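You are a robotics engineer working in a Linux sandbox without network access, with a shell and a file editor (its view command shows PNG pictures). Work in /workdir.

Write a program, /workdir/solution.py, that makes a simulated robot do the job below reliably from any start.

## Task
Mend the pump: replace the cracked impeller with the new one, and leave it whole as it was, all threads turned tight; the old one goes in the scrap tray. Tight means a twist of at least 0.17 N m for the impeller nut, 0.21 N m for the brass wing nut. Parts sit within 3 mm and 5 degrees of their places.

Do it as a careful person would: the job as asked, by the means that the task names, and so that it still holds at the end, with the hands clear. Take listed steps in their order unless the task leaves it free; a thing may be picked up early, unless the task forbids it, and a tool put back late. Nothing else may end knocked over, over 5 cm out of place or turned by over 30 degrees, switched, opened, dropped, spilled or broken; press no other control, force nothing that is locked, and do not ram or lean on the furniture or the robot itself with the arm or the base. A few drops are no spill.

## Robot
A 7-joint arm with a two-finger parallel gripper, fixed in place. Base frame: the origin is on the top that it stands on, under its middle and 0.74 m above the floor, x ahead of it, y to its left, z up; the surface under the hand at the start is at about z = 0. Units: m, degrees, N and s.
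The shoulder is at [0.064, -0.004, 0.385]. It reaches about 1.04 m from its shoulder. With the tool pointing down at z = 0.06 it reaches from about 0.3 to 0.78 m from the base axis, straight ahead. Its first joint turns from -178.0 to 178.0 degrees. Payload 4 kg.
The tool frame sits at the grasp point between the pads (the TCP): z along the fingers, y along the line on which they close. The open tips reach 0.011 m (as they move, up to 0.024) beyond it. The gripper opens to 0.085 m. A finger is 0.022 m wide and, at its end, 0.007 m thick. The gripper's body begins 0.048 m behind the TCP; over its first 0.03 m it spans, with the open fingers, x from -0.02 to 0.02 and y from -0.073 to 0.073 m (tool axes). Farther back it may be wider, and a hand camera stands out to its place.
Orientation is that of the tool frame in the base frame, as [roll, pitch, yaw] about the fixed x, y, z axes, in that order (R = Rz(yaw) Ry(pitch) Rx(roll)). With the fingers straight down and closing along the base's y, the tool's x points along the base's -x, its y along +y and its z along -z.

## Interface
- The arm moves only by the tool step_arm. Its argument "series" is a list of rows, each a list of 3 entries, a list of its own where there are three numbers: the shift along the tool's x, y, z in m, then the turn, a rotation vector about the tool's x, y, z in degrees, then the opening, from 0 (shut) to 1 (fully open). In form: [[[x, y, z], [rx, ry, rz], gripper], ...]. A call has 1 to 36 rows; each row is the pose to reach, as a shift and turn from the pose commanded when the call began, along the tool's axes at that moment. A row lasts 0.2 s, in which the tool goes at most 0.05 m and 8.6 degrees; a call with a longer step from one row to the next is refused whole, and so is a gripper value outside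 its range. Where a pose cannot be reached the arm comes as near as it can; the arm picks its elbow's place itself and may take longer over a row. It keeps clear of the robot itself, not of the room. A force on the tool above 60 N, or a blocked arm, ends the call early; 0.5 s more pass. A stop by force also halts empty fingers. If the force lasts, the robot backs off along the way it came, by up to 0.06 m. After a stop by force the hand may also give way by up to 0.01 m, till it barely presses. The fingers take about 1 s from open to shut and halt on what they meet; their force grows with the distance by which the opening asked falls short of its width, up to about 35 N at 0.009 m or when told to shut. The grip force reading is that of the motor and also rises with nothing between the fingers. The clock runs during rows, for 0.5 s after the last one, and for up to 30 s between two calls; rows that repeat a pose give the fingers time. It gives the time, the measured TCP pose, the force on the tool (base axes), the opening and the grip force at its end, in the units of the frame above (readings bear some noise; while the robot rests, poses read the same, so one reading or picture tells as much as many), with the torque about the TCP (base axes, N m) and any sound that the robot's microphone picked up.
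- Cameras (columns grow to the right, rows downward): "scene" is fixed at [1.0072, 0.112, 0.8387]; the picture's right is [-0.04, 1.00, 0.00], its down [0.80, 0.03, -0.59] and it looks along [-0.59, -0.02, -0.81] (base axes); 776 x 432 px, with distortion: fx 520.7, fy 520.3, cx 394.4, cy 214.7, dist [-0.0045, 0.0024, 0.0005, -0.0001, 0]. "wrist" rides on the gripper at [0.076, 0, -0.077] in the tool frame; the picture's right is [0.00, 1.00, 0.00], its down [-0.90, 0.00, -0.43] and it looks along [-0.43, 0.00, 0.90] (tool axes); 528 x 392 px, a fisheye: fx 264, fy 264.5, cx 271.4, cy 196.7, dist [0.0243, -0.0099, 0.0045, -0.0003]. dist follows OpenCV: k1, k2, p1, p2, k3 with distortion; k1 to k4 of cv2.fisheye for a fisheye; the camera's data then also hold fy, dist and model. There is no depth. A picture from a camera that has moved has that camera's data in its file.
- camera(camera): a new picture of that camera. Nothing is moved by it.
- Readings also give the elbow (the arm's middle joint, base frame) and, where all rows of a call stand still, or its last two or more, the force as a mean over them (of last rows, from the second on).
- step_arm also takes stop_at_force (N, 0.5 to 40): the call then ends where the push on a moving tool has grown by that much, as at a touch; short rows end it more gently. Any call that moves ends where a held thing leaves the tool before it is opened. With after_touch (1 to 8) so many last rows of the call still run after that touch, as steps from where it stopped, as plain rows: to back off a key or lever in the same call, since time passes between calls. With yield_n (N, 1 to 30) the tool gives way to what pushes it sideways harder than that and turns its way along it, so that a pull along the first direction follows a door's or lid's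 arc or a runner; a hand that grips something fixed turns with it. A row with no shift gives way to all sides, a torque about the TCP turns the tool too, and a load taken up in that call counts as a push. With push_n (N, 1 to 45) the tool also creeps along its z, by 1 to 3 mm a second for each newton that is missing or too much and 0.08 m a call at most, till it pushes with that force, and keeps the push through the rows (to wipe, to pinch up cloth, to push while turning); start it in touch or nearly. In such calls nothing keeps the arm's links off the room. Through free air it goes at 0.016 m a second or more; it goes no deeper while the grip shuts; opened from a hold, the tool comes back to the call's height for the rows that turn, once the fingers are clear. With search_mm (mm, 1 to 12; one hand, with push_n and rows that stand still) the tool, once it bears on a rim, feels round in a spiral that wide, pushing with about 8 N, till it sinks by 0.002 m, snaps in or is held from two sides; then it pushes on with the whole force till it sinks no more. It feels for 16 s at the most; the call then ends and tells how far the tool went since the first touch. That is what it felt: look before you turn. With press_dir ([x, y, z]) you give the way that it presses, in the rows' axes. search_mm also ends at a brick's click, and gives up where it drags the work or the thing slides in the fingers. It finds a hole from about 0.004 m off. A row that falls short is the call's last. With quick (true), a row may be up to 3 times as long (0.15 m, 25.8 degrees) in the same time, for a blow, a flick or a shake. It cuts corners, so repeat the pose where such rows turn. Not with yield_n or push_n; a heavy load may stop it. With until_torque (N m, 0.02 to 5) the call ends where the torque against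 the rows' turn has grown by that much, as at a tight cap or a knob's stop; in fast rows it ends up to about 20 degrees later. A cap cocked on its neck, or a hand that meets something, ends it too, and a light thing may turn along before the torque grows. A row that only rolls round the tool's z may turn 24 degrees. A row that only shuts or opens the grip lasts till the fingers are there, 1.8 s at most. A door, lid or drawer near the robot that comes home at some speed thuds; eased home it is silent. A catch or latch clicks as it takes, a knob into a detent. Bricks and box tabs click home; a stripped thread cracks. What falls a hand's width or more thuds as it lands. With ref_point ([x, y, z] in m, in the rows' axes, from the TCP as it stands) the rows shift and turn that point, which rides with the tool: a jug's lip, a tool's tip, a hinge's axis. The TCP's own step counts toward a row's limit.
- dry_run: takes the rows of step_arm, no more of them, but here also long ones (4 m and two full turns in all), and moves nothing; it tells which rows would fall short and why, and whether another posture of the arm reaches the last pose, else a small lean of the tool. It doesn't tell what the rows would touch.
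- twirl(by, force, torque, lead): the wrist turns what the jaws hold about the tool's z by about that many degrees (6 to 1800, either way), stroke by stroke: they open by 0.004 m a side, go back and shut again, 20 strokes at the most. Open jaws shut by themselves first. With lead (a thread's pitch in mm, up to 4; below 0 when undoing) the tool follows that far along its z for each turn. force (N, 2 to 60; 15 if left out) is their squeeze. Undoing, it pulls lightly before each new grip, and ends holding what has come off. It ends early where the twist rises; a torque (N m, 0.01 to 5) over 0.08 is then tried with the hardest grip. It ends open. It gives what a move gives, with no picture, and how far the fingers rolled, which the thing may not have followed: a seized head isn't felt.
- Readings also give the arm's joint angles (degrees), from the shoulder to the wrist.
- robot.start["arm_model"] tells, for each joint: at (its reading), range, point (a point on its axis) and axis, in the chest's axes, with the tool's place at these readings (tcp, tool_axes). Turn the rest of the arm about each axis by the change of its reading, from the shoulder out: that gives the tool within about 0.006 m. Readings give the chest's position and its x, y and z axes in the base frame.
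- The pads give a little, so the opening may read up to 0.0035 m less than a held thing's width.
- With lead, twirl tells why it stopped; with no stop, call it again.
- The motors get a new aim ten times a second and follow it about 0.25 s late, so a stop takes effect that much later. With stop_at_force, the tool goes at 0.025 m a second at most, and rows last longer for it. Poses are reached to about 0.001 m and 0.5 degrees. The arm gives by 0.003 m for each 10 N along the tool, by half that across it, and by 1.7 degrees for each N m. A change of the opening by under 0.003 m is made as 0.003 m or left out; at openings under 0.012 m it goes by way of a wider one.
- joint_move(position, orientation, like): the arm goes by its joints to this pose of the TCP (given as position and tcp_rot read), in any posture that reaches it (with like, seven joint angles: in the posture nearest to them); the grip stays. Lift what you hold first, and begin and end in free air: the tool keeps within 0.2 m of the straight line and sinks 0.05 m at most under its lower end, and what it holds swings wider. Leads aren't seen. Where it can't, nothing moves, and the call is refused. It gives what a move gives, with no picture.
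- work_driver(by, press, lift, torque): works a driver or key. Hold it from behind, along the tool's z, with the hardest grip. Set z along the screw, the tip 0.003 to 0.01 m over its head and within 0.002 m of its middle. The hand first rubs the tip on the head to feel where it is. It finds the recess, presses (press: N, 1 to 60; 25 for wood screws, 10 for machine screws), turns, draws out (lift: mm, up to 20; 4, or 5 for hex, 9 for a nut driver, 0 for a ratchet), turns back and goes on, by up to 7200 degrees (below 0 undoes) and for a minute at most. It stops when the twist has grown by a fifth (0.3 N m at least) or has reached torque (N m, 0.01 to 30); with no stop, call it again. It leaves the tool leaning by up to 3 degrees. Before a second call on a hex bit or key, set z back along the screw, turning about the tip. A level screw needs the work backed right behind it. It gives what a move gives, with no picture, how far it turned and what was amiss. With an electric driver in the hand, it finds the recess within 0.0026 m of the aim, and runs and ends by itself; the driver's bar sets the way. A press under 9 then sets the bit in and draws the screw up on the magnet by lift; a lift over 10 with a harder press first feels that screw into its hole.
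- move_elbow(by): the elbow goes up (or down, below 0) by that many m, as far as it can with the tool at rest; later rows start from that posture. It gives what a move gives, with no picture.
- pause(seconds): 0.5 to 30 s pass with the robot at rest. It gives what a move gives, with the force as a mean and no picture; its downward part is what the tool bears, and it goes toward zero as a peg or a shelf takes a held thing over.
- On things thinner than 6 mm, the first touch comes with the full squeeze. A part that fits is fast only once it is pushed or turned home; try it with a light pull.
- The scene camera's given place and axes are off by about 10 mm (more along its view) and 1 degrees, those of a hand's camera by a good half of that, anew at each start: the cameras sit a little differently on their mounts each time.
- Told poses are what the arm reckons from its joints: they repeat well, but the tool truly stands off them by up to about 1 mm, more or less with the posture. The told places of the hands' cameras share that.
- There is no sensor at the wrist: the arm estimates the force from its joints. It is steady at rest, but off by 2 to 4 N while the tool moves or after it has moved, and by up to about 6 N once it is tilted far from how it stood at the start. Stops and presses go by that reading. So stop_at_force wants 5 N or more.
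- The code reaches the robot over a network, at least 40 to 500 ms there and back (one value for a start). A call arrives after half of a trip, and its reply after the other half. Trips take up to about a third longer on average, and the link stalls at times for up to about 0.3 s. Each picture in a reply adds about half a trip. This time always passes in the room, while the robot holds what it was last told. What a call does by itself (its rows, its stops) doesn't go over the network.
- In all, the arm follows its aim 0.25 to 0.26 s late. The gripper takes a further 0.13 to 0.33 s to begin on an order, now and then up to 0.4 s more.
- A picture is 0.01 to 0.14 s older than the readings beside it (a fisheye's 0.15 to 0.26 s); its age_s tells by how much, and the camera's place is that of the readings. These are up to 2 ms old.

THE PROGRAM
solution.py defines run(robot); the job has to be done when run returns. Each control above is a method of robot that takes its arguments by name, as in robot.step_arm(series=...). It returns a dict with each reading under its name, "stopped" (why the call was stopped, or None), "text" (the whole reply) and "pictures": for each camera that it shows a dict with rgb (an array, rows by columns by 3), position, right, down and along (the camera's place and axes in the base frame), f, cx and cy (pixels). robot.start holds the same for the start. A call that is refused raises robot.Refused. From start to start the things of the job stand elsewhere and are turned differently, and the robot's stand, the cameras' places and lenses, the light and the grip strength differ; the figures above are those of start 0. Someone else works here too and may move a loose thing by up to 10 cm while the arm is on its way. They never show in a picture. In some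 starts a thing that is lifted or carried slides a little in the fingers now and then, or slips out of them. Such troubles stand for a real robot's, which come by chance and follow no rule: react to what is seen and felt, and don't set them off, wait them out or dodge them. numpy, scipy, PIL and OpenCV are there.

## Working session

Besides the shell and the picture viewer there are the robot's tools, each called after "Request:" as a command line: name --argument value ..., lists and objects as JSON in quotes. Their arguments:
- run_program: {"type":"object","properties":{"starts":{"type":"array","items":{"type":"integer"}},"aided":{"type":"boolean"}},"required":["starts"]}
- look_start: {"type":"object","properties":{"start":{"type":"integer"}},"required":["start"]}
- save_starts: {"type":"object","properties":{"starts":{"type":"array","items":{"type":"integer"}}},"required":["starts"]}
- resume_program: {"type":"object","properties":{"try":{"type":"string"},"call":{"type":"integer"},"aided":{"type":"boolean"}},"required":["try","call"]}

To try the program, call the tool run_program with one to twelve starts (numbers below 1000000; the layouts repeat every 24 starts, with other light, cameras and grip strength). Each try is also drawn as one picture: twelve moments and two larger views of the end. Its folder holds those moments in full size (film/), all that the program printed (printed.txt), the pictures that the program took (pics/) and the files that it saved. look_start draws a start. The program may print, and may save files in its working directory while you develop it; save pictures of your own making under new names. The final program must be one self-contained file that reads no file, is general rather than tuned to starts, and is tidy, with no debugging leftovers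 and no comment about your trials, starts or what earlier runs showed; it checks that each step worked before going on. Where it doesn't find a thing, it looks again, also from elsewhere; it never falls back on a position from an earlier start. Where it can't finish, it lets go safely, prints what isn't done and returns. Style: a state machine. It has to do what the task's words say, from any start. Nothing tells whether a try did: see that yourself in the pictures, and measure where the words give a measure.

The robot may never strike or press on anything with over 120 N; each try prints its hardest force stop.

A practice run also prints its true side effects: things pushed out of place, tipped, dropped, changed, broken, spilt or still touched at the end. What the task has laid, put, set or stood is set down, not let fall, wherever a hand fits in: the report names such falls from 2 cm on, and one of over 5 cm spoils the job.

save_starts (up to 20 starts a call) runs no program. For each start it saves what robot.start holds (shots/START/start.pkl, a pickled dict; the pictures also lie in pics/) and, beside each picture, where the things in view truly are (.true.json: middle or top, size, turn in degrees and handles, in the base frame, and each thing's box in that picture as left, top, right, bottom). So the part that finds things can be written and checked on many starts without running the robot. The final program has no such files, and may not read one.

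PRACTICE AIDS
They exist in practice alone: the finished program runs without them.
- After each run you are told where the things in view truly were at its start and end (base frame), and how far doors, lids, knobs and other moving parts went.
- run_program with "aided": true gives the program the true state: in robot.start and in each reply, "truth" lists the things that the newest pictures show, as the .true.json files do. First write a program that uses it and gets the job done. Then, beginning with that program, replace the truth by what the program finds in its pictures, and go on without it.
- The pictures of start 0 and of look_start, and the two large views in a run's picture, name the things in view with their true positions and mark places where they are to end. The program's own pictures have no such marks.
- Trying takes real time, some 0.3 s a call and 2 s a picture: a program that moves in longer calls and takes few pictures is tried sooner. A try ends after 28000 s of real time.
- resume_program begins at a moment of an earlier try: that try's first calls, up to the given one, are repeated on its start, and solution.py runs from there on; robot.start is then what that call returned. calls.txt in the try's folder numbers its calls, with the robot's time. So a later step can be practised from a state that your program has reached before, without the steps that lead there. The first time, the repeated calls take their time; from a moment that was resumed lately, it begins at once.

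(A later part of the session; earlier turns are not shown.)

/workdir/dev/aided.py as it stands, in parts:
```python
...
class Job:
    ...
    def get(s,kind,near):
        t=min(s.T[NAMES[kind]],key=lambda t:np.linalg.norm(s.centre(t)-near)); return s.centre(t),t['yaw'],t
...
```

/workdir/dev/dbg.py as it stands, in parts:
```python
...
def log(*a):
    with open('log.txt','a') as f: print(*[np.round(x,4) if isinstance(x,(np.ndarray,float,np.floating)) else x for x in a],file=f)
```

```bash
cd /workdir && for s in 4 6 8 22; do echo == $s; tail -n 14 runs/021_start$s/log.txt | cut -c1-330; done; echo; for s in 5 9 12 16 17 20; do echo == $s; grep -E "rel|MOVED|rests|down" runs/021_start$s/log.txt | awk '{printf "%s;", $0}' | sed 's/  */ /g; s/gap//g' | cut -c1-2600; echo; done
```

```text
== 4
   wing_lifted gap 0.0036 rel [-0.2  0.3 34.8] yaw -180 tilt 0
   wing_over gap 0.0036 rel [-0.4 -0.3 33.9] yaw 180 tilt 0
  rests 0.0002
  tq [(2150, -0.03, 0.0036), (2170, 0.05, 0.0036), (2190, 0.3, 0.004), (2200, 0.49, 0.004)]
wing on 1
   wing_gripped gap 0.0036 rel [-0.5  0.9 34.6] yaw -180 tilt 1
   wing_lifted gap 0.0036 rel [-0.8  0.5 35.2] yaw -180 tilt 1
   !! 860.8 stopped in row 4: the held thing left the tool; the commanded pose is now the measured one
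TROUBLE the arm stopped: stopped in row 4: the held thing left the tool; the commanded pose is now the measured one
[{'name': 'brass wing nut', 'centre': [0.424, 0.181, 0.12], 'size': [0.032, 0.016, 0.02], 'yaw': -102.0, 'tilt': 0, 'foot_top_z': [0.11, 0.13]}, {'name': 'brass wing nut', 'centre': [0.613, 0.19, 0.007], 'size': [0.032, 0.016, 0.02], 'yaw': -161.0, 'tilt': 90, 'foot_top_z': [-0.006, 0.021]}]
[{'name': 'pump housing', 'centre': [0.48, 0.213, 0.104], 'size': [0.145, 0.128, 0.052], 'yaw': 45.0, 'tilt': 0, 'foot_top_z': [0.078, 0.13]}]
[{'name': 'impeller nut', 'centre': [0.468, 0.225, 0.116], 'size': [0.024, 0.024, 0.015], 'yaw': -161.0, 'tilt': 0, 'foot_top_z': [0.109, 0.124]}]
[{'name': 'impeller', 'centre': [0.468, 0.225, 0.096], 'size': [0.056, 0.056, 0.025], 'yaw': -76.0, 'tilt': 0, 'foot_top_z': [0.084, 0.109]}]
[{'name': 'cracked impeller', 'centre': [0.641, 0.405, 0.017], 'size': [0.056, 0.056, 0.025], 'yaw': 65.0, 'tilt': 0, 'foot_top_z': [0.004, 0.029]}]
== 6
   new_lifted gap 0.0215 rel [-0.3  0.  40. ] yaw 30 tilt 0
   new_over gap 0.0215 rel [-0.5  0.2 40.4] yaw 30 tilt 0
  rests 0.0
nut on
   nut_gripped gap 0.0232 rel [-0.1 -0.2 25.4] yaw 105 tilt 0
   nut_lifted gap 0.0232 rel [-0.4 -0.2 25.4] yaw 105 tilt 0
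   nut_over gap 0.0232 rel [-0.1 -0.2 28.2] yaw 104 tilt 0
  rests 0.002
TROUBLE not on
[{'name': 'brass wing nut', 'centre': [0.447, 0.048, 0.01], 'size': [0.032, 0.016, 0.02], 'yaw': 60.0, 'tilt': 0, 'foot_top_z': [0.0, 0.02]}, {'name': 'brass wing nut', 'centre': [0.539, 0.012, 0.01], 'size': [0.032, 0.016, 0.02], 'yaw': 90.0, 'tilt': 0, 'foot_top_z': [0.0, 0.02]}]
[{'name': 'pump housing', 'centre': [0.694, 0.002, 0.026], 'size': [0.145, 0.128, 0.052], 'yaw': 50.0, 'tilt': 0, 'foot_top_z': [0.0, 0.052]}]
[{'name': 'impeller nut', 'centre': [0.539, 0.154, 0.124], 'size': [0.024, 0.024, 0.015], 'yaw': -147.0, 'tilt': 0, 'foot_top_z': [0.116, 0.131]}]
[{'name': 'impeller', 'centre': [0.539, 0.154, 0.097], 'size': [0.056, 0.056, 0.025], 'yaw': 45.0, 'tilt': 0, 'foot_top_z': [0.084, 0.109]}]
[{'name': 'cracked impeller', 'centre': [0.713, 0.336, 0.017], 'size': [0.056, 0.056, 0.025], 'yaw': 57.0, 'tilt': 0, 'foot_top_z': [0.004, 0.029]}]
== 8
  undone 0.012 [-54.8, 61.8, -54.4, 78.1, 51.6, 66.4, 55.1]
   wing_off gap 0.0035 rel [ 0.3  0.8 34.2] yaw 180 tilt 0
   wing_carried gap 0.0035 rel [ 0.3 -1.3 34. ] yaw -180 tilt 0
  down -0.0005
housing off
   housing_gripped gap 0.0419 rel [ 0.3  0.1 56.9] yaw 0 tilt 0
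   housing_off gap 0.0419 rel [-0.2 -0.2 57.1] yaw 0 tilt 0
   !! 308.4 stopped in row 4: the held thing left the tool; the commanded pose is now the measured one
TROUBLE the arm stopped: stopped in row 4: the held thing left the tool; the commanded pose is now the measured one
[{'name': 'brass wing nut', 'centre': [0.351, -0.282, 0.01], 'size': [0.032, 0.016, 0.02], 'yaw': 30.0, 'tilt': 0, 'foot_top_z': [0.0, 0.02]}, {'name': 'brass wing nut', 'centre': [0.364, -0.367, 0.01], 'size': [0.032, 0.016, 0.02], 'yaw': -7.0, 'tilt': 0, 'foot_top_z': [0.0, 0.02]}]
[{'name': 'pump housing', 'centre': [0.429, -0.431, 0.026], 'size': [0.145, 0.128, 0.052], 'yaw': -101.0, 'tilt': 180, 'foot_top_z': [0.0, 0.052]}]
[{'name': 'impeller nut', 'centre': [0.49, -0.272, 0.116], 'size': [0.024, 0.024, 0.015], 'yaw': 0.0, 'tilt': 0, 'foot_top_z': [0.109, 0.124]}]
[{'name': 'impeller', 'centre': [0.14, -0.22, 0.013], 'size': [0.056, 0.056, 0.025], 'yaw': 28.0, 'tilt': 0, 'foot_top_z': [0.0, 0.025]}]
[{'name': 'cracked impeller', 'centre': [0.49, -0.272, 0.097], 'size': [0.056, 0.056, 0.025], 'yaw': 0.0, 'tilt': 0, 'foot_top_z': [0.084, 0.109]}]
== 22
wing off 0
  undone 0.0117 [11.9, 36.7, -20.6, 112.5, 21.9, 34.7, 69.2]
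   wing_off gap 0.0036 rel [ 1.1  0.  34. ] yaw 180 tilt 0
   !! 140.4 stopped in row 2: the held thing left the tool; the commanded pose is now the measured one
TROUBLE the arm stopped: stopped in row 2: the held thing left the tool; the commanded pose is now the measured one
[{'name': 'brass wing nut', 'centre': [0.424, 0.181, 0.126], 'size': [0.032, 0.016, 0.02], 'yaw': -64.0, 'tilt': 0, 'foot_top_z': [0.116, 0.136]}, {'name': 'brass wing nut', 'centre': [0.512, 0.269, 0.12], 'size': [0.032, 0.016, 0.02], 'yaw': 45.0, 'tilt': 0, 'foot_top_z': [0.11, 0.13]}]
[{'name': 'pump housing', 'centre': [0.48, 0.213, 0.104], 'size': [0.145, 0.128, 0.052], 'yaw': 45.0, 'tilt': 0, 'foot_top_z': [0.078, 0.13]}]
[{'name': 'impeller nut', 'centre': [0.468, 0.225, 0.116], 'size': [0.024, 0.024, 0.015], 'yaw': 45.0, 'tilt': 0, 'foot_top_z': [0.109, 0.124]}]
[{'name': 'impeller', 'centre': [0.31, 0.087, 0.013], 'size': [0.056, 0.056, 0.025], 'yaw': -79.0, 'tilt': 0, 'foot_top_z': [0.0, 0.025]}]
[{'name': 'cracked impeller', 'centre': [0.468, 0.225, 0.097], 'size': [0.056, 0.056, 0.025], 'yaw': 45.0, 'tilt': 0, 'foot_top_z': [0.084, 0.109]}]

== 5
 wing_off  0.0036 rel [ 0.4 0.4 35. ] yaw -180 tilt 0; wing_carried  0.0036 rel [-0.1 -0.7 34.9] yaw -180 tilt 0; down 0.0005; wing_off  0.0036 rel [ 0.2 0.1 35.1] yaw 179 tilt 0; wing_carried  0.0036 rel [ 0. 0.1 34.3] yaw -180 tilt 0; down 0.0006; housing_gripped  0.042 rel [ 0.3 0.1 57. ] yaw 0 tilt 0; housing_off  0.042 rel [ 0. 0.9 56.6] yaw 0 tilt 0; housing_carried  0.042 rel [ 0.5 0.2 56.7] yaw 0 tilt 0; down -0.0001; nut_off  0.0239 rel [ 0.3 -0. 25.5] yaw 119 tilt 1; nut_carried  0.0239 rel [ 0.1 0.3 25.5] yaw 119 tilt 1; down 0.0; old_off  0.0216 rel [ 0. -0.1 40.5] yaw 30 tilt 1; tray_close  0.0216 rel [-4.6 -0.2 48.4] yaw 31 tilt 13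; down 0.0496 13.0246; new_gripped  0.0216 rel [ 0.2 0.4 40.2] yaw -150 tilt 0; new_lifted  0.0216 rel [ 0.5 -0.1 40.8] yaw -150 tilt 0; new_over  0.0216 rel [ 0.3 0.6 40.2] yaw -150 tilt 0; rests 0.0001; nut_gripped  0.0239 rel [ 0.6 -0.2 25.9] yaw 120 tilt 1; nut_lifted  0.0239 rel [ 0.3 0.4 26.4] yaw 120 tilt 1; nut_over  0.0239 rel [-0.3 0.6 26.6] yaw 120 tilt 1; rests 0.0003; housing_gripped  0.042 rel [-0. 0.3 57.3] yaw 0 tilt 0; housing_lifted  0.042 rel [ 0.2 1.2 57.2] yaw 0 tilt 0; housing_over  0.042 rel [ 1.1 0.1 57.4] yaw 0 tilt 0; rests 0.0; wing_gripped  0.0036 rel [ 0.2 -0.5 34.6] yaw -180 tilt 0; wing_lifted  0.0036 rel [ 0.1 0.5 35.2] yaw -180 tilt 0; wing_over  0.0036 rel [-0.8 0.4 34.1] yaw 179 tilt 0; rests 0.0003; wing_gripped  0.0036 rel [-0.4 0.1 34.9] yaw -180 tilt 1; wing_lifted  0.0036 rel [-0.2 -0.3 34.7] yaw -180 tilt 1; wing_over  0.0036 rel [-0.9 0.1 34.9] yaw 179 tilt 0; rests 0.0001;

== 9
 wing_off  0.0037 rel [ 0.3 -0.7 35. ] yaw 180 tilt 0; wing_carried  0.0037 rel [-0.3 0.1 35. ] yaw -179 tilt 0; down 0.0003; wing_off  0.0037 rel [ 1.5 -0.5 34.3] yaw -180 tilt 0; wing_carried  0.0037 rel [ 0.4 0.6 34.8] yaw -180 tilt 0; down 0.0; housing_gripped  0.0421 rel [ 0. -0.2 56.9] yaw 0 tilt 0; housing_off  0.0421 rel [ 0.2 -0.2 57.1] yaw 0 tilt 0; housing_carried  0.0421 rel [ 0.5 -0.4 57.8] yaw 0 tilt 0; down 0.0001; nut_off  0.0239 rel [ 0.3 -0.2 25.9] yaw 122 tilt 0; nut_carried  0.0239 rel [-0.4 -0.5 25.5] yaw 122 tilt 0; down 0.0001; old_off  0.0216 rel [-0. 0.2 40.2] yaw 30 tilt 0; tray_close  0.0216 rel [-0. -0.2 40. ] yaw 30 tilt 0; down 0.044 0.0; new_gripped  0.0216 rel [-0.3 0.4 40. ] yaw -30 tilt 0; new_lifted  0.0216 rel [-0. 0.3 40.5] yaw -30 tilt 0; new_over  0.0216 rel [ 0.1 -0.1 40.3] yaw -30 tilt 0; rests 0.0; nut_gripped  0.0232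 rel [-0.9 -0.8 25.9] yaw 135 tilt 0; nut_lifted  0.0232 rel [-1.1 -0.2 25.5] yaw 135 tilt 0; nut_over  0.0232 rel [-0.1 -0.4 25.5] yaw 135 tilt 0; rests 0.0004; housing_gripped  0.0421 rel [ 0.2 0.4 57.1] yaw -180 tilt 0; housing_lifted  0.0421 rel [ 1. -0. 57.4] yaw -180 tilt 0; housing_over  0.0421 rel [ 0.6 0.1 56.8] yaw -180 tilt 0; rests 0.0002; wing_gripped  0.0037 rel [ 0.2 -0.2 34.5] yaw -180 tilt 0; wing_lifted  0.0037 rel [ 0.2 -0.2 34. ] yaw -180 tilt 0; wing_over  0.0037 rel [ 1.3 -0.1 34.4] yaw 180 tilt 0; rests -0.0002; wing_gripped  0.0037 rel [ 0.1 0.1 34.4] yaw -180 tilt 0; wing_lifted  0.0037 rel [ 0.5 -0.2 34.2] yaw -180 tilt 0; wing_over  0.0037 rel [ 0.6 -0.2 34. ] yaw -180 tilt 0; rests -0.0002;

== 12
 wing_off  0.0037 rel [-0.2 0.4 35.2] yaw -180 tilt 0; wing_carried  0.0037 rel [ 0.9 -0.6 35. ] yaw -180 tilt 0; down 0.0002; wing_off  0.0037 rel [-0.1 0.5 35.3] yaw -180 tilt 1; wing_carried  0.0037 rel [ 0.7 -0.9 34.9] yaw -180 tilt 0; down 0.0006; housing_gripped  0.0422 rel [ 0. 0.6 57.5] yaw 0 tilt 0; housing_off  0.0422 rel [-0.3 1. 58.2] yaw 0 tilt 1; housing_carried  0.0422 rel [-0.1 0.7 58.1] yaw 0 tilt 0; down 0.0003; nut_off  0.0241 rel [-0. 0.7 25.4] yaw 114 tilt 0; nut_carried  0.0241 rel [ 1. 0.1 26. ] yaw 114 tilt 0; down 0.0001; old_off  0.0215 rel [-0.4 0.4 40.1] yaw 30 tilt 0; tray_close  0.0215 rel [-5.3 0.6 47.8] yaw 31 tilt 13; down 0.0493 12.9533; new_gripped  0.0215 rel [-0.4 -0.1 40.2] yaw -150 tilt 0; new_lifted  0.0215 rel [-0.4 0.4 40.4] yaw -150 tilt 0; new_over  0.0215 rel [-1.1 0.3 39.6] yaw -150 tilt 0; rests 0.0002; nut_gripped  0.0233 rel [-0.2 0.3 25.8] yaw 105 tilt 0; nut_lifted  0.0233 rel [-0.3 0.5 25.8] yaw 105 tilt 0; nut_over  0.0233 rel [-1. 0.6 25.9] yaw 105 tilt 1; rests 0.0003; housing_gripped  0.0422 rel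 [-0.3 0.9 57.3] yaw 0 tilt 0; housing_lifted  0.0422 rel [-0.1 0.5 57.2] yaw 0 tilt 0; housing_over  0.0422 rel [-0.1 0.6 57.3] yaw 0 tilt 0; rests 0.0004; wing_gripped  0.0037 rel [ 0.1 -0.6 34.1] yaw -180 tilt 0; wing_lifted  0.0037 rel [ 0.9 -1.3 34.4] yaw -180 tilt 0; wing_over  0.0037 rel [-0.3 0.3 34.5] yaw 179 tilt 0; rests 0.0; wing_gripped  0.0037 rel [ 0.6 -0.7 34.3] yaw -180 tilt 0; wing_lifted  0.0037 rel [ 0.6 -0.3 34.5] yaw -180 tilt 0; wing_over  0.0037 rel [-0.4 0.2 34.1] yaw 179 tilt 0; rests -0.0002;

== 16
 wing_off  0.0036 rel [ 0.7 1.2 34.6] yaw 0 tilt 0; wing_carried  0.0036 rel [-0.4 -0.6 34.3] yaw 0 tilt 0; down 0.0001; wing_off  0.0036 rel [-0. 0.7 33.5] yaw -1 tilt 0; wing_carried  0.0036 rel [ 0.6 -0.6 34.1] yaw 0 tilt 0; down -0.0005; housing_gripped  0.042 rel [-0.3 -0.2 57.3] yaw 0 tilt 0; housing_off  0.042 rel [-0.3 -0.1 57.2] yaw 0 tilt 0; housing_carried  0.042 rel [-0.3 -0.1 56.2] yaw 0 tilt 0; down 0.0; nut_off  0.0231 rel [ 0.8 0.8 25.8] yaw 75 tilt 0; nut_carried  0.0231 rel [ 1.1 -0.9 25.1] yaw 75 tilt 0; down 0.0; old_off  0.0216 rel [ 0.3 -0.7 40.2] yaw -30 tilt 0; tray_close  0.0216 rel [ 0.7 0.3 39.9] yaw -30 tilt 0; down 0.0436 0.0; new_gripped  0.0216 rel [ 0.2 -0.8 39.9] yaw 90 tilt 0; new_lifted  0.0216 rel [ 1.5 -1.2 39.9] yaw 90 tilt 0; new_over  0.0216 rel [ 1.3 -0.3 39.4] yaw 90 tilt 0; rests -0.0002; nut_gripped  0.0231 rel [-0.2 -0.4 25.6] yaw 75 tilt 0; nut_lifted  0.0231 rel [ 0. -0.3 25.6] yaw 75 tilt 0; nut_over  0.0231 rel [-0.1 0.8 25.8] yaw 75 tilt 1; rests 0.0002; housing_gripped  0.042 rel [-0.9 0.4 57.5] yaw 0 tilt 0; housing_lifted  0.042 rel [-1.1 0.5 57.5] yaw 0 tilt 0; housing_over  0.042 rel [-1.1 0.2 57.7] yaw 0 tilt 0; rests 0.0001; wing_gripped  0.0036 rel [-0.1 -0.8 34.8] yaw 0 tilt 1; wing_lifted  0.0036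 rel [ 0.3 -1.5 34.7] yaw 0 tilt 1; wing_over  0.0036 rel [ 0.4 1.5 34.2] yaw 0 tilt 0; rests 0.0; wing_gripped  0.0036 rel [-0. -0.7 34.4] yaw 0 tilt 0; wing_lifted  0.0036 rel [ 0.7 -0.8 34.9] yaw 0 tilt 0; wing_over  0.0036 rel [-0.3 0.9 34.2] yaw 0 tilt 1; rests -0.0004;

== 17
 wing_off  0.0036 rel [-0.3 0.2 34.9] yaw 180 tilt 0; wing_carried  0.0036 rel [-0.9 -0.3 34. ] yaw -180 tilt 0; down 0.0003; wing_off  0.0036 rel [-0.2 0.1 34.4] yaw -180 tilt 0; wing_carried  0.0036 rel [ 0.1 -0.1 34.3] yaw -180 tilt 0; down -0.0003; housing_gripped  0.0419 rel [ 0.3 0.7 57.2] yaw 0 tilt 0; housing_off  0.0419 rel [-0.5 -0. 57.1] yaw 0 tilt 0; housing_carried  0.0419 rel [-0.2 0.1 57.7] yaw 0 tilt 0; down 0.0004; nut_off  0.0241 rel [-0.2 0.3 25. ] yaw 114 tilt 0; nut_carried  0.0241 rel [-0.3 0.1 25.2] yaw 115 tilt 0; down 0.0001; old_off  0.0215 rel [-0.5 -0.5 40.1] yaw 30 tilt 0; tray_close  0.0215 rel [-1.3 0.3 42. ] yaw 30 tilt 3; down 0.045 3.4406; new_gripped  0.0215 rel [-0.4 0.1 40.1] yaw -90 tilt 0; new_lifted  0.0215 rel [-0.7 -0. 40.6] yaw -90 tilt 0; new_over  0.0215 rel [-0.3 -0. 40.4] yaw -90 tilt 0; rests 0.0; nut_gripped  0.0231 rel [ 0.2 -0.3 25.6] yaw 105 tilt 0; nut_lifted  0.0231 rel [-0.1 -0.9 25.7] yaw 105 tilt 0; nut_over  0.0231 rel [-0.6 -0. 25.7] yaw 105 tilt 0; rests 0.0; housing_gripped  0.0419 rel [-0.1 0.7 57.4] yaw 0 tilt 0; housing_lifted  0.0419 rel [-0. 0.6 57. ] yaw 0 tilt 0; housing_over  0.0419 rel [-0.1 0.1 57. ] yaw 0 tilt 0; rests 0.0; wing_gripped  0.0036 rel [-0.7 -0.2 34.8] yaw -180 tilt 1; wing_lifted  0.0036 rel [-2. 0.1 34.9] yaw -180 tilt 1; wing_over  0.0036 rel [-1.1 -0.2 34.9] yaw 180 tilt 1; rests 0.0002; wing_gripped  0.0036 rel [-0.2 -0. 34.5] yaw -180 tilt 0; wing_lifted  0.0036 rel [-0.4 -0.1 34.7] yaw -180 tilt 0; wing_over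  0.0036 rel [ 0.2 0.1 34.1] yaw -180 tilt 0; rests -0.0002;

== 20
 wing_off  0.0035 rel [-0. 0.1 34. ] yaw 0 tilt 0; wing_carried  0.0035 rel [-0.8 0.1 35.5] yaw 0 tilt 0; down 0.0011; wing_off  0.0035 rel [ 0.9 0.7 34.5] yaw 1 tilt 0; wing_carried  0.0035 rel [ 0.4 -0.6 34.1] yaw 0 tilt 0; down -0.0001; housing_gripped  0.0421 rel [ 0.3 -0.4 56.7] yaw 0 tilt 0; housing_off  0.0421 rel [ 0.5 -0.2 57.1] yaw 0 tilt 0; housing_carried  0.0421 rel [ 0.6 -0. 57. ] yaw 0 tilt 0; down -0.0002; nut_off  0.023 rel [ 1.2 -0.8 25. ] yaw 77 tilt 0; nut_carried  0.023 rel [ 0.6 -0.5 25.3] yaw 76 tilt 1; down -0.0006; old_off  0.0215 rel [-0.1 -0.4 40. ] yaw -30 tilt 0; tray_close  0.0215 rel [ 0.5 -1.1 40.5] yaw -30 tilt 1; down 0.0444 0.8843; new_gripped  0.0215 rel [ 0. -0.1 40. ] yaw 90 tilt 0; new_lifted  0.0215 rel [-0.3 -0.1 41. ] yaw 90 tilt 0; new_over  0.0215 rel [-0.1 -0.4 39.8] yaw 90 tilt 0; rests 0.0002; nut_gripped  0.0242 rel [ 0.5 -0.2 26.2] yaw -120 tilt 0; nut_lifted  0.0242 rel [ 0.8 0. 25.6] yaw -120 tilt 0; nut_over  0.0242 rel [ 0.8 -0.6 26.4] yaw -120 tilt 0; rests 0.0005; housing_gripped  0.0421 rel [-0.3 0.2 56.9] yaw 0 tilt 0; housing_lifted  0.0421 rel [ 0.7 0.3 57.4] yaw 0 tilt 0; housing_over  0.0421 rel [-0.1 0.2 57.3] yaw 0 tilt 0; rests -0.0002; wing_gripped  0.0035 rel [ 0.8 0.4 34.5] yaw 0 tilt 1; wing_lifted  0.0035 rel [ 0.2 -0.3 34.7] yaw 0 tilt 1; wing_over  0.0035 rel [ 0.5 0.6 34.4] yaw 0 tilt 0; rests 0.0003; wing_gripped  0.0035 rel [-1.9 -0. 35.1] yaw 0 tilt 0; wing_lifted  0.0035 rel [-1.7 -0.8 35.4] yaw 0 tilt 0; wing_over  0.0035 rel [-1.1 0.4 35.2] yaw 0 tilt 0; rests 0.0004;
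```

```bash
cd /workdir && ls runs/021_start8 | head -60; cat runs/021_start8/printed.txt | head; tail -n 6 runs/021_start8/trace.txt | cut -c1-220; python3 dev/sheet.py runs/021_start8/*trouble*.pkl runs/021_start4/*trouble*.pkl runs/021_start22/*trouble*.pkl -o v/t.png -c 2
```

```text
001_start.pkl
002_scene.pkl
003_cal.pkl
004_cal.pkl
005_cal.pkl
006_cal.pkl
007_cal.pkl
008_cal.pkl
009_wing_on.pkl
010_wing_off.pkl
011_wing_carried.pkl
012_wing_parked.pkl
013_pump_closed.pkl
014_wing_on.pkl
015_wing_off.pkl
016_wing_carried.pkl
017_wing_parked.pkl
018_pump_closed.pkl
019_housing_on.pkl
020_housing_gripped.pkl
021_housing_off.pkl
022_trouble.pkl
023_trouble_scene.pkl
calls.txt
film
film.png
log.txt
pics
printed.txt
solution.py
trace.txt
301.4 [0.4902, -0.2721, 0.1344] [180.0, 0.1, 0.0] [0.6, -0.9, 0.9] [0.2, -0.01, -0.05] 0.0723 0.0 [-55.4, 53.4, -40.0, 91.7, 41.8, 51.0, -0.7] 
303.5 [0.4898, -0.2718, 0.1349] [179.9, 0.1, 0.0] [0.0, -0.2, 0.8] [0.13, -0.26, -0.13] 0.0419 34.0 [-55.4, 53.3, -40.0, 91.8, 41.8, 50.9, -0.7] 
305.7 [0.4903, -0.2721, 0.1901] [179.9, 0.1, 0.0] [-0.1, -1.2, -0.9] [0.28, -0.21, -0.25] 0.0419 34.7 [-57.3, 48.8, -43.9, 89.6, 38.3, 57.6, 1.9] 
306.8 [0.4901, -0.2722, 0.2097] [180.0, 0.1, -0.1] [0.0, -0.4, -1.5] [0.13, -0.09, -0.07] 0.0419 33.9 [-57.7, 47.2, -44.8, 88.5, 36.8, 60.0, 3.0] 
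308.4 [0.4899, -0.407, 0.2101] [179.9, -0.1, 0.1] [-1.2, -0.2, -0.2] [-0.01, -0.37, -0.09] 0.0058 1.2 [-63.3, 55.8, -44.1, 68.5, 38.0, 69.6, 19.6] stopped in row 4: the held thing left the tool; the commande
310.2 [0.4899, -0.407, 0.2103] [179.9, -0.1, 0.1] [-1.2, -0.5, 0.5] [0.04, -0.37, -0.06] 0.0 27.8 [-63.3, 55.8, -44.1, 68.5, 38.0, 69.7, 19.7] 
```

View /workdir/v/t.png

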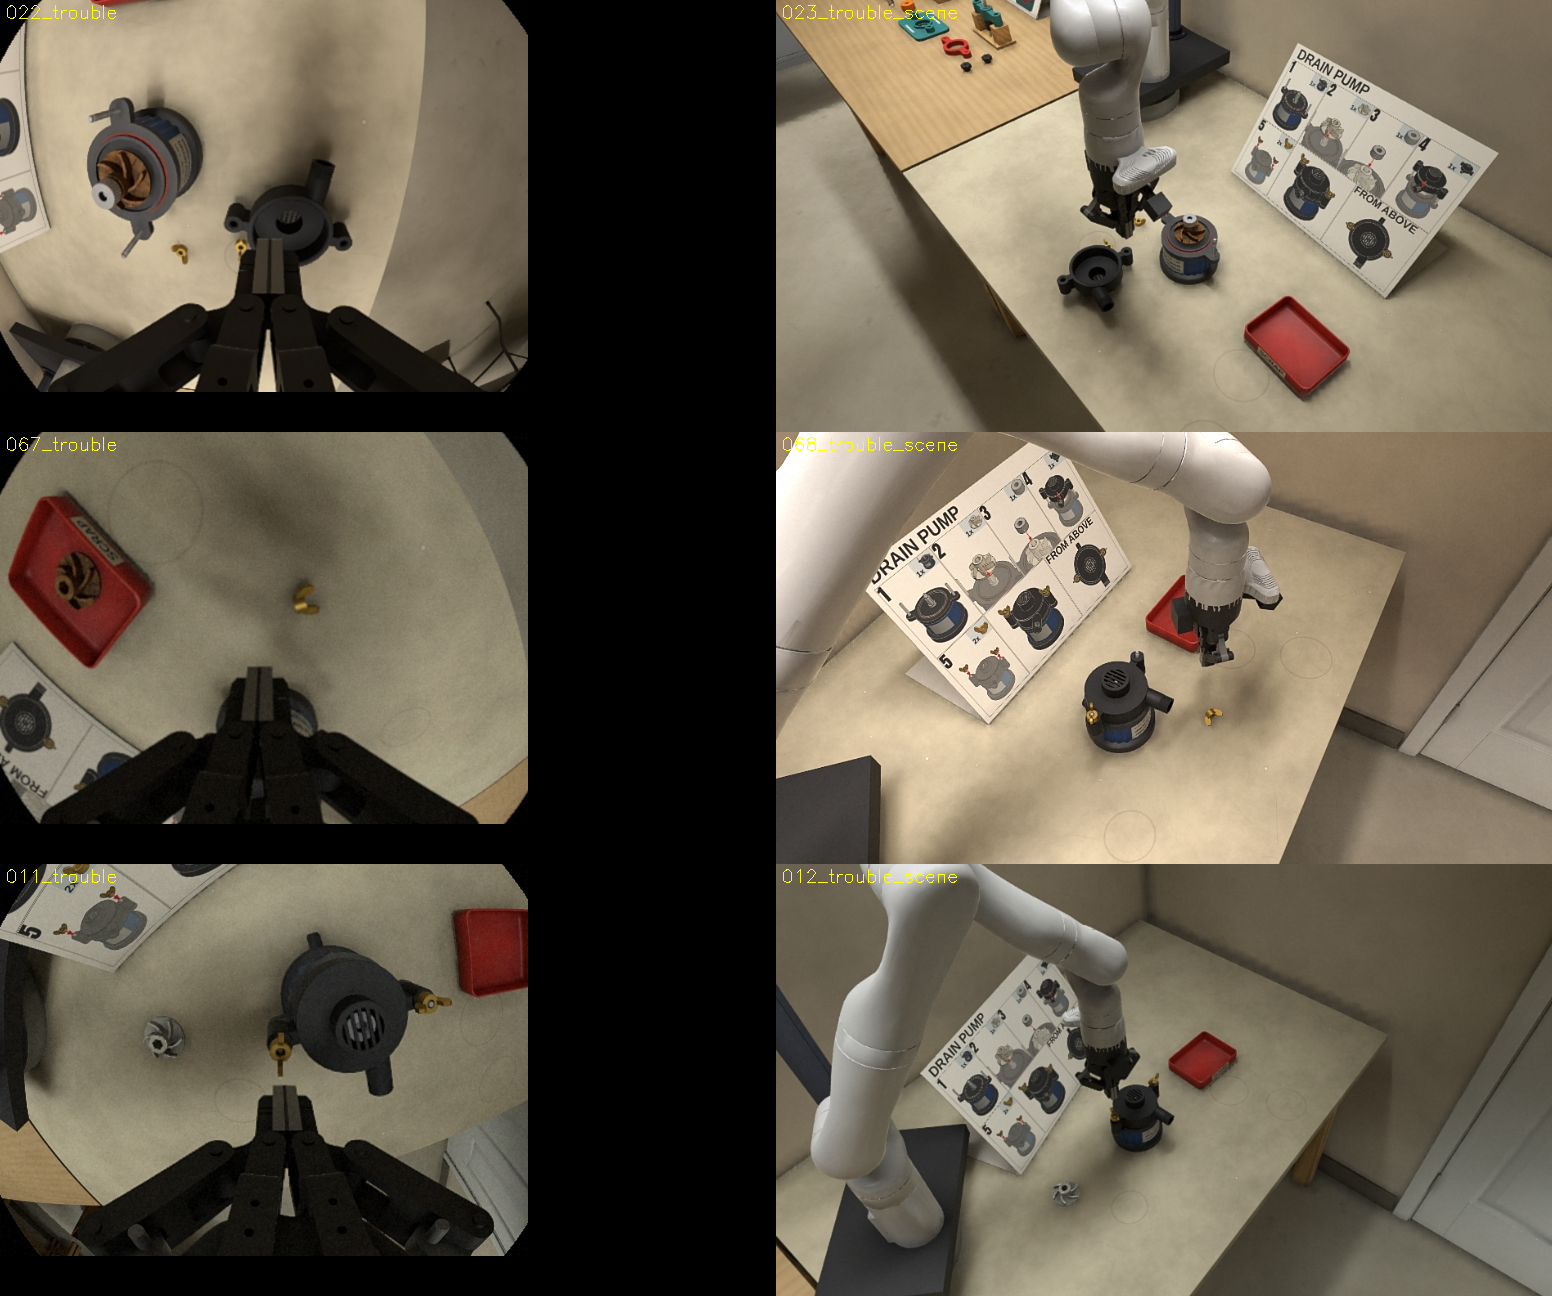

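```bash
cd /workdir && cat > dev/moved.py <<'E'
import pickle,glob,numpy as np,sys
for d in sorted(glob.glob('runs/02[01]_start*')+['runs/019_start1']):
    last={}
    for f in sorted(glob.glob(d+'/*.pkl')):
        o=pickle.load(open(f,'rb'))
        for t in o.get('truth',[]):
            n=t['name']
            if n in('brass wing nut','pump housing','impeller nut','cracked impeller'): continue
            c=np.array(t.get('centre',t.get('top'))[:2])
            if n=='impeller' and t['foot_top_z'][0]>0.002: continue
            key=n
            if key in last and np.linalg.norm(c-last[key])>0.004 and sum(u['name']==n for u in o['truth'])==1: print(d,f.split('/')[-1],n,last[key],c)
            last[key]=c
E
python3 dev/moved.py | head -20; python3 dev/sheet.py runs/021_start22/00[3-8]_cal.pkl runs/021_start5/00[3-8]_cal.pkl -o v/t.png -c 3
```

```text
runs/020_start16 009_new_wide.pkl impeller [0.312 0.223] [0.582 0.009]
runs/020_start17 009_new_wide.pkl impeller [0.754 0.035] [0.645 0.049]
runs/020_start2 009_new_wide.pkl impeller [0.423 0.078] [0.61  0.084]
runs/020_start3 009_new_wide.pkl impeller [ 0.506 -0.059] [0.644 0.048]
runs/020_start4 009_new_wide.pkl impeller [0.371 0.125] [0.617 0.203]
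runs/020_start5 009_new_wide.pkl impeller [0.45  0.385] [0.333 0.34 ]
runs/020_start8 009_new_wide.pkl impeller [ 0.141 -0.22 ] [ 0.581 -0.392]
runs/020_start9 009_new_wide.pkl impeller [0.416 0.327] [0.422 0.381]
```

View /workdir/v/t.png

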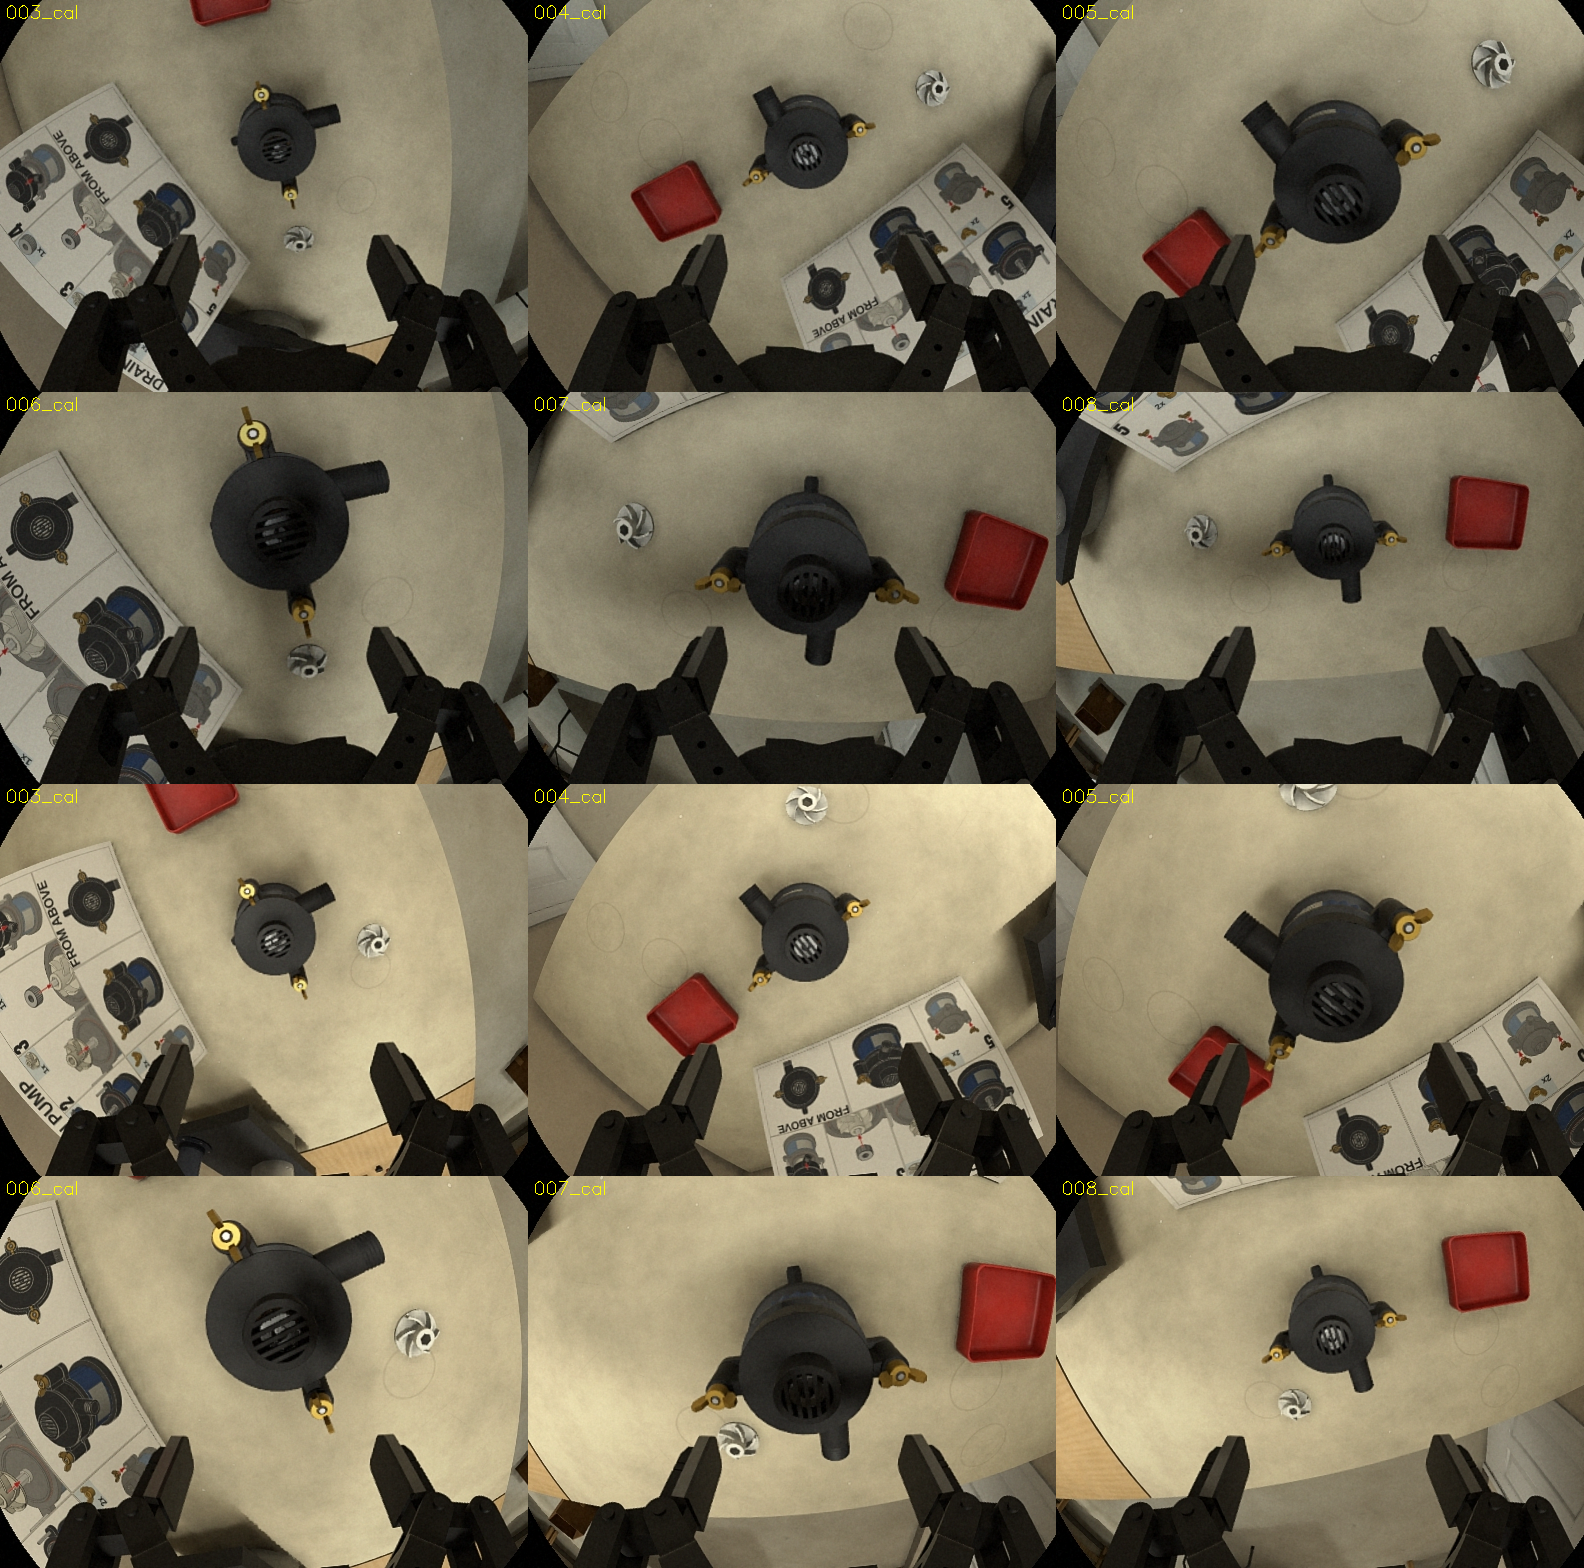

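```bash
cd /workdir && ls runs/021_start5 | tr '\n' ' '; python3 dev/sheet.py runs/021_start{5,17}/*_{wing,nut,new,housing}_close.pkl -o v/t.png -c 5 -s 1.25 --crop 140 60 400 320
```

```text
001_start.pkl 002_scene.pkl 003_cal.pkl 004_cal.pkl 005_cal.pkl 006_cal.pkl 007_cal.pkl 008_cal.pkl 009_wing_on.pkl 010_wing_off.pkl 011_wing_carried.pkl 012_wing_parked.pkl 013_pump_closed.pkl 014_wing_on.pkl 015_wing_off.pkl 016_wing_carried.pkl 017_wing_parked.pkl 018_pump_closed.pkl 019_housing_on.pkl 020_housing_gripped.pkl 021_housing_off.pkl 022_housing_carried.pkl 023_housing_parked.pkl 024_pump_old_nut.pkl 025_nut_on.pkl 026_nut_off.pkl 027_nut_carried.pkl 028_nut_parked.pkl 029_pump_old.pkl 030_old_on.pkl 031_old_off.pkl 032_tray_wide.pkl 033_tray_close.pkl 034_old_scrapped.pkl 035_pump_bare.pkl 036_new_wide.pkl 037_new_close.pkl 038_new_gripped.pkl 039_new_lifted.pkl 040_new_over.pkl 041_new_done.pkl 042_pump_new.pkl 043_nut_wide.pkl 044_nut_close.pkl 045_nut_gripped.pkl 046_nut_lifted.pkl 047_nut_over.pkl 048_nut_done.pkl 049_pump_new_nut.pkl 050_housing_wide.pkl 051_housing_close.pkl 052_housing_gripped.pkl 053_housing_lifted.pkl 054_housing_over.pkl 055_pump_closed.pkl 056_wing_wide.pkl 057_wing_close.pkl 058_wing_gripped.pkl 059_wing_lifted.pkl 060_wing_over.pkl 061_wing_done.pkl 062_pump_closed.pkl 063_wing_wide.pkl 064_wing_close.pkl 065_wing_gripped.pkl 066_wing_lifted.pkl 067_wing_over.pkl 068_wing_done.pkl 069_pump_closed.pkl calls.txt film film.png log.txt pics printed.txt solution.py trace.txt 
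```

View /workdir/v/t.png

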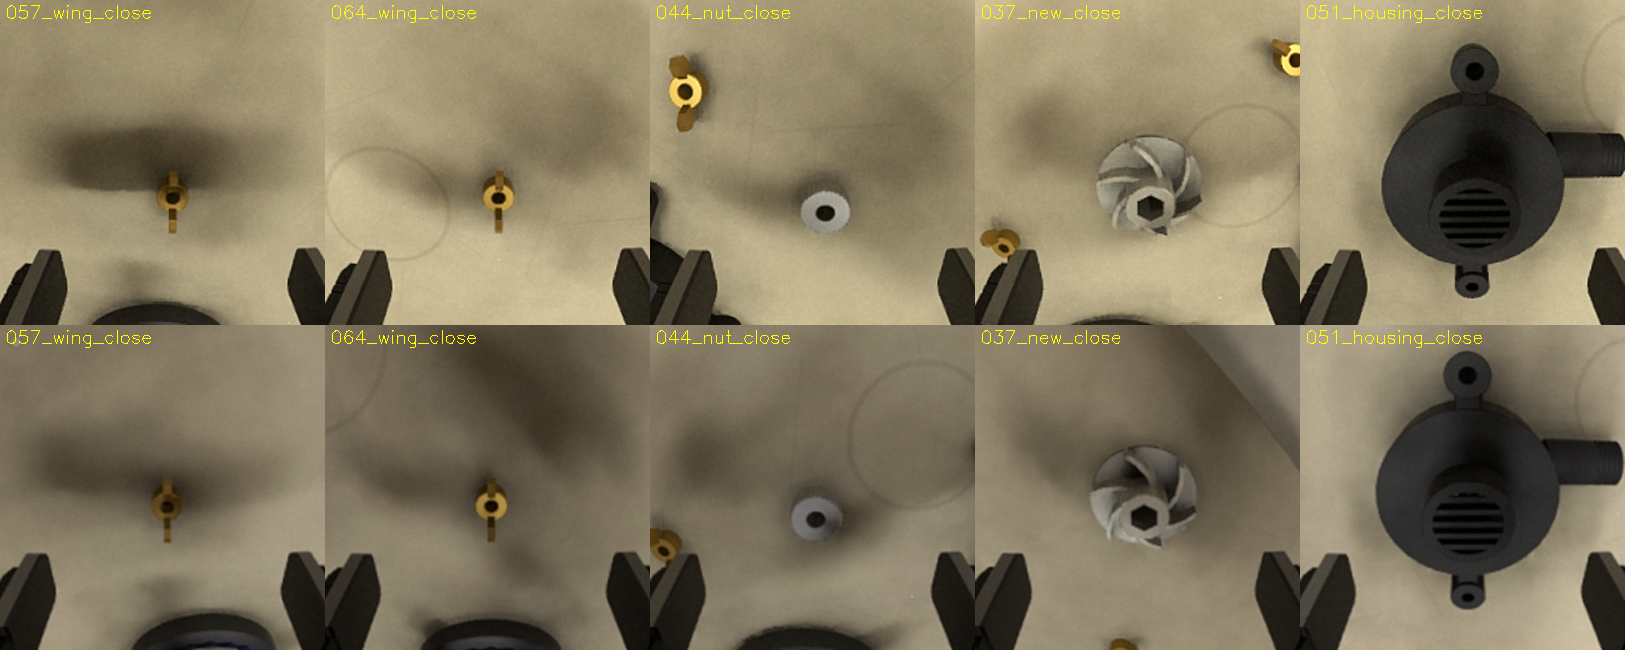

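```bash
cd /workdir && python3 dev/sheet.py runs/021_start6/*_nut_{gripped,lifted,over}.pkl runs/021_start6/*_trouble.pkl runs/021_start6/*_new_{lifted,over}.pkl runs/021_start5/05{8,9}*.pkl runs/021_start5/060* runs/021_start5/05{3,4}* runs/021_start5/033* -o v/t.png -c 6 -s 1.6 --crop 185 160 350 330 -g 0.75
```

```text
(no output)
```

View /workdir/v/t.png

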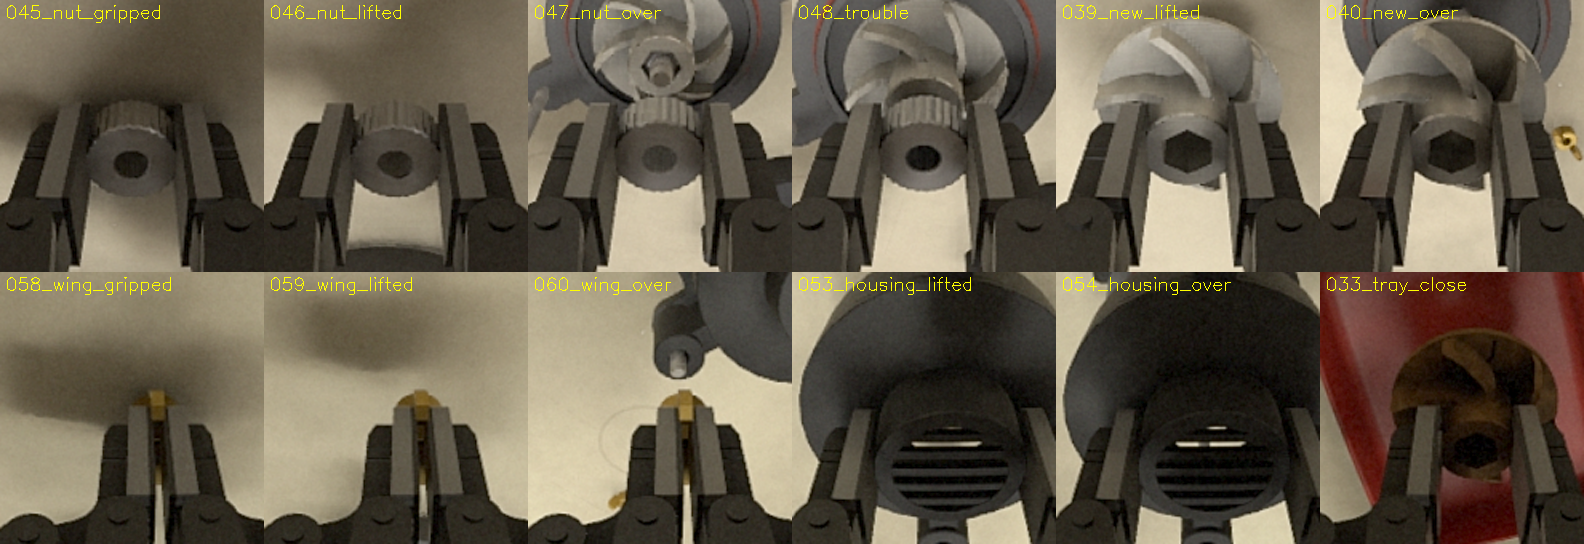

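```bash
cd /workdir
cat > dev/chroma.py <<'E'
import pickle,glob,numpy as np,cv2,sys
ims=[]
for f in sys.argv[1:]:
    o=pickle.load(open(f,'rb')); p=o['pictures']['wrist']; rgb=p['rgb'].astype(np.float32)
    g=cv2.GaussianBlur(rgb,(0,0),0.8)+6
    l=np.log(g); a=l[...,0]-l[...,1]; b=l[...,2]-l[...,1]; L=l.mean(2)
    m=np.zeros(L.shape,bool); m[40:230,120:420]=True; m&=L>np.median(L[m])-0.2
    a0,b0,L0=np.median(a[m]),np.median(b[m]),np.median(L[m]); print(f,np.round([a0,b0,np.exp(L0)],2))
    A=np.clip(128+(a-a0)*400,0,255); B=np.clip(128+(b-b0)*400,0,255)
    ims.append(np.hstack([p['rgb'][...,::-1],np.dstack([A]*3),np.dstack([B]*3)]).astype(np.uint8))
cv2.imwrite('v/t.png',np.vstack(ims))
E
python3 dev/chroma.py runs/021_start{17,9,12}/*_nut_wide.pkl runs/021_start20/*_new_wide.pkl; python3 - <<'E'
import pickle
o=pickle.load(open('/workdir/runs/021_start5/003_cal.pkl','rb')); p=o['pictures']['wrist']; print({k:v for k,v in p.items() if k!='rgb'}, o['position'],o['tcp_rot'])
E
```

```text
runs/021_start17/043_nut_wide.pkl [ 7.0000e-02 -1.8000e-01  1.4218e+02]
runs/021_start9/043_nut_wide.pkl [ 6.000e-02 -2.000e-01  1.383e+02]
runs/021_start12/043_nut_wide.pkl [ 4.0000e-02 -1.4000e-01  1.4813e+02]
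runs/021_start20/036_new_wide.pkl [ 9.0000e-02 -1.7000e-01  1.8099e+02]Traceback (most recent call last):
  File "<stdin>", line 2, in <module>
KeyError: 'position'
```

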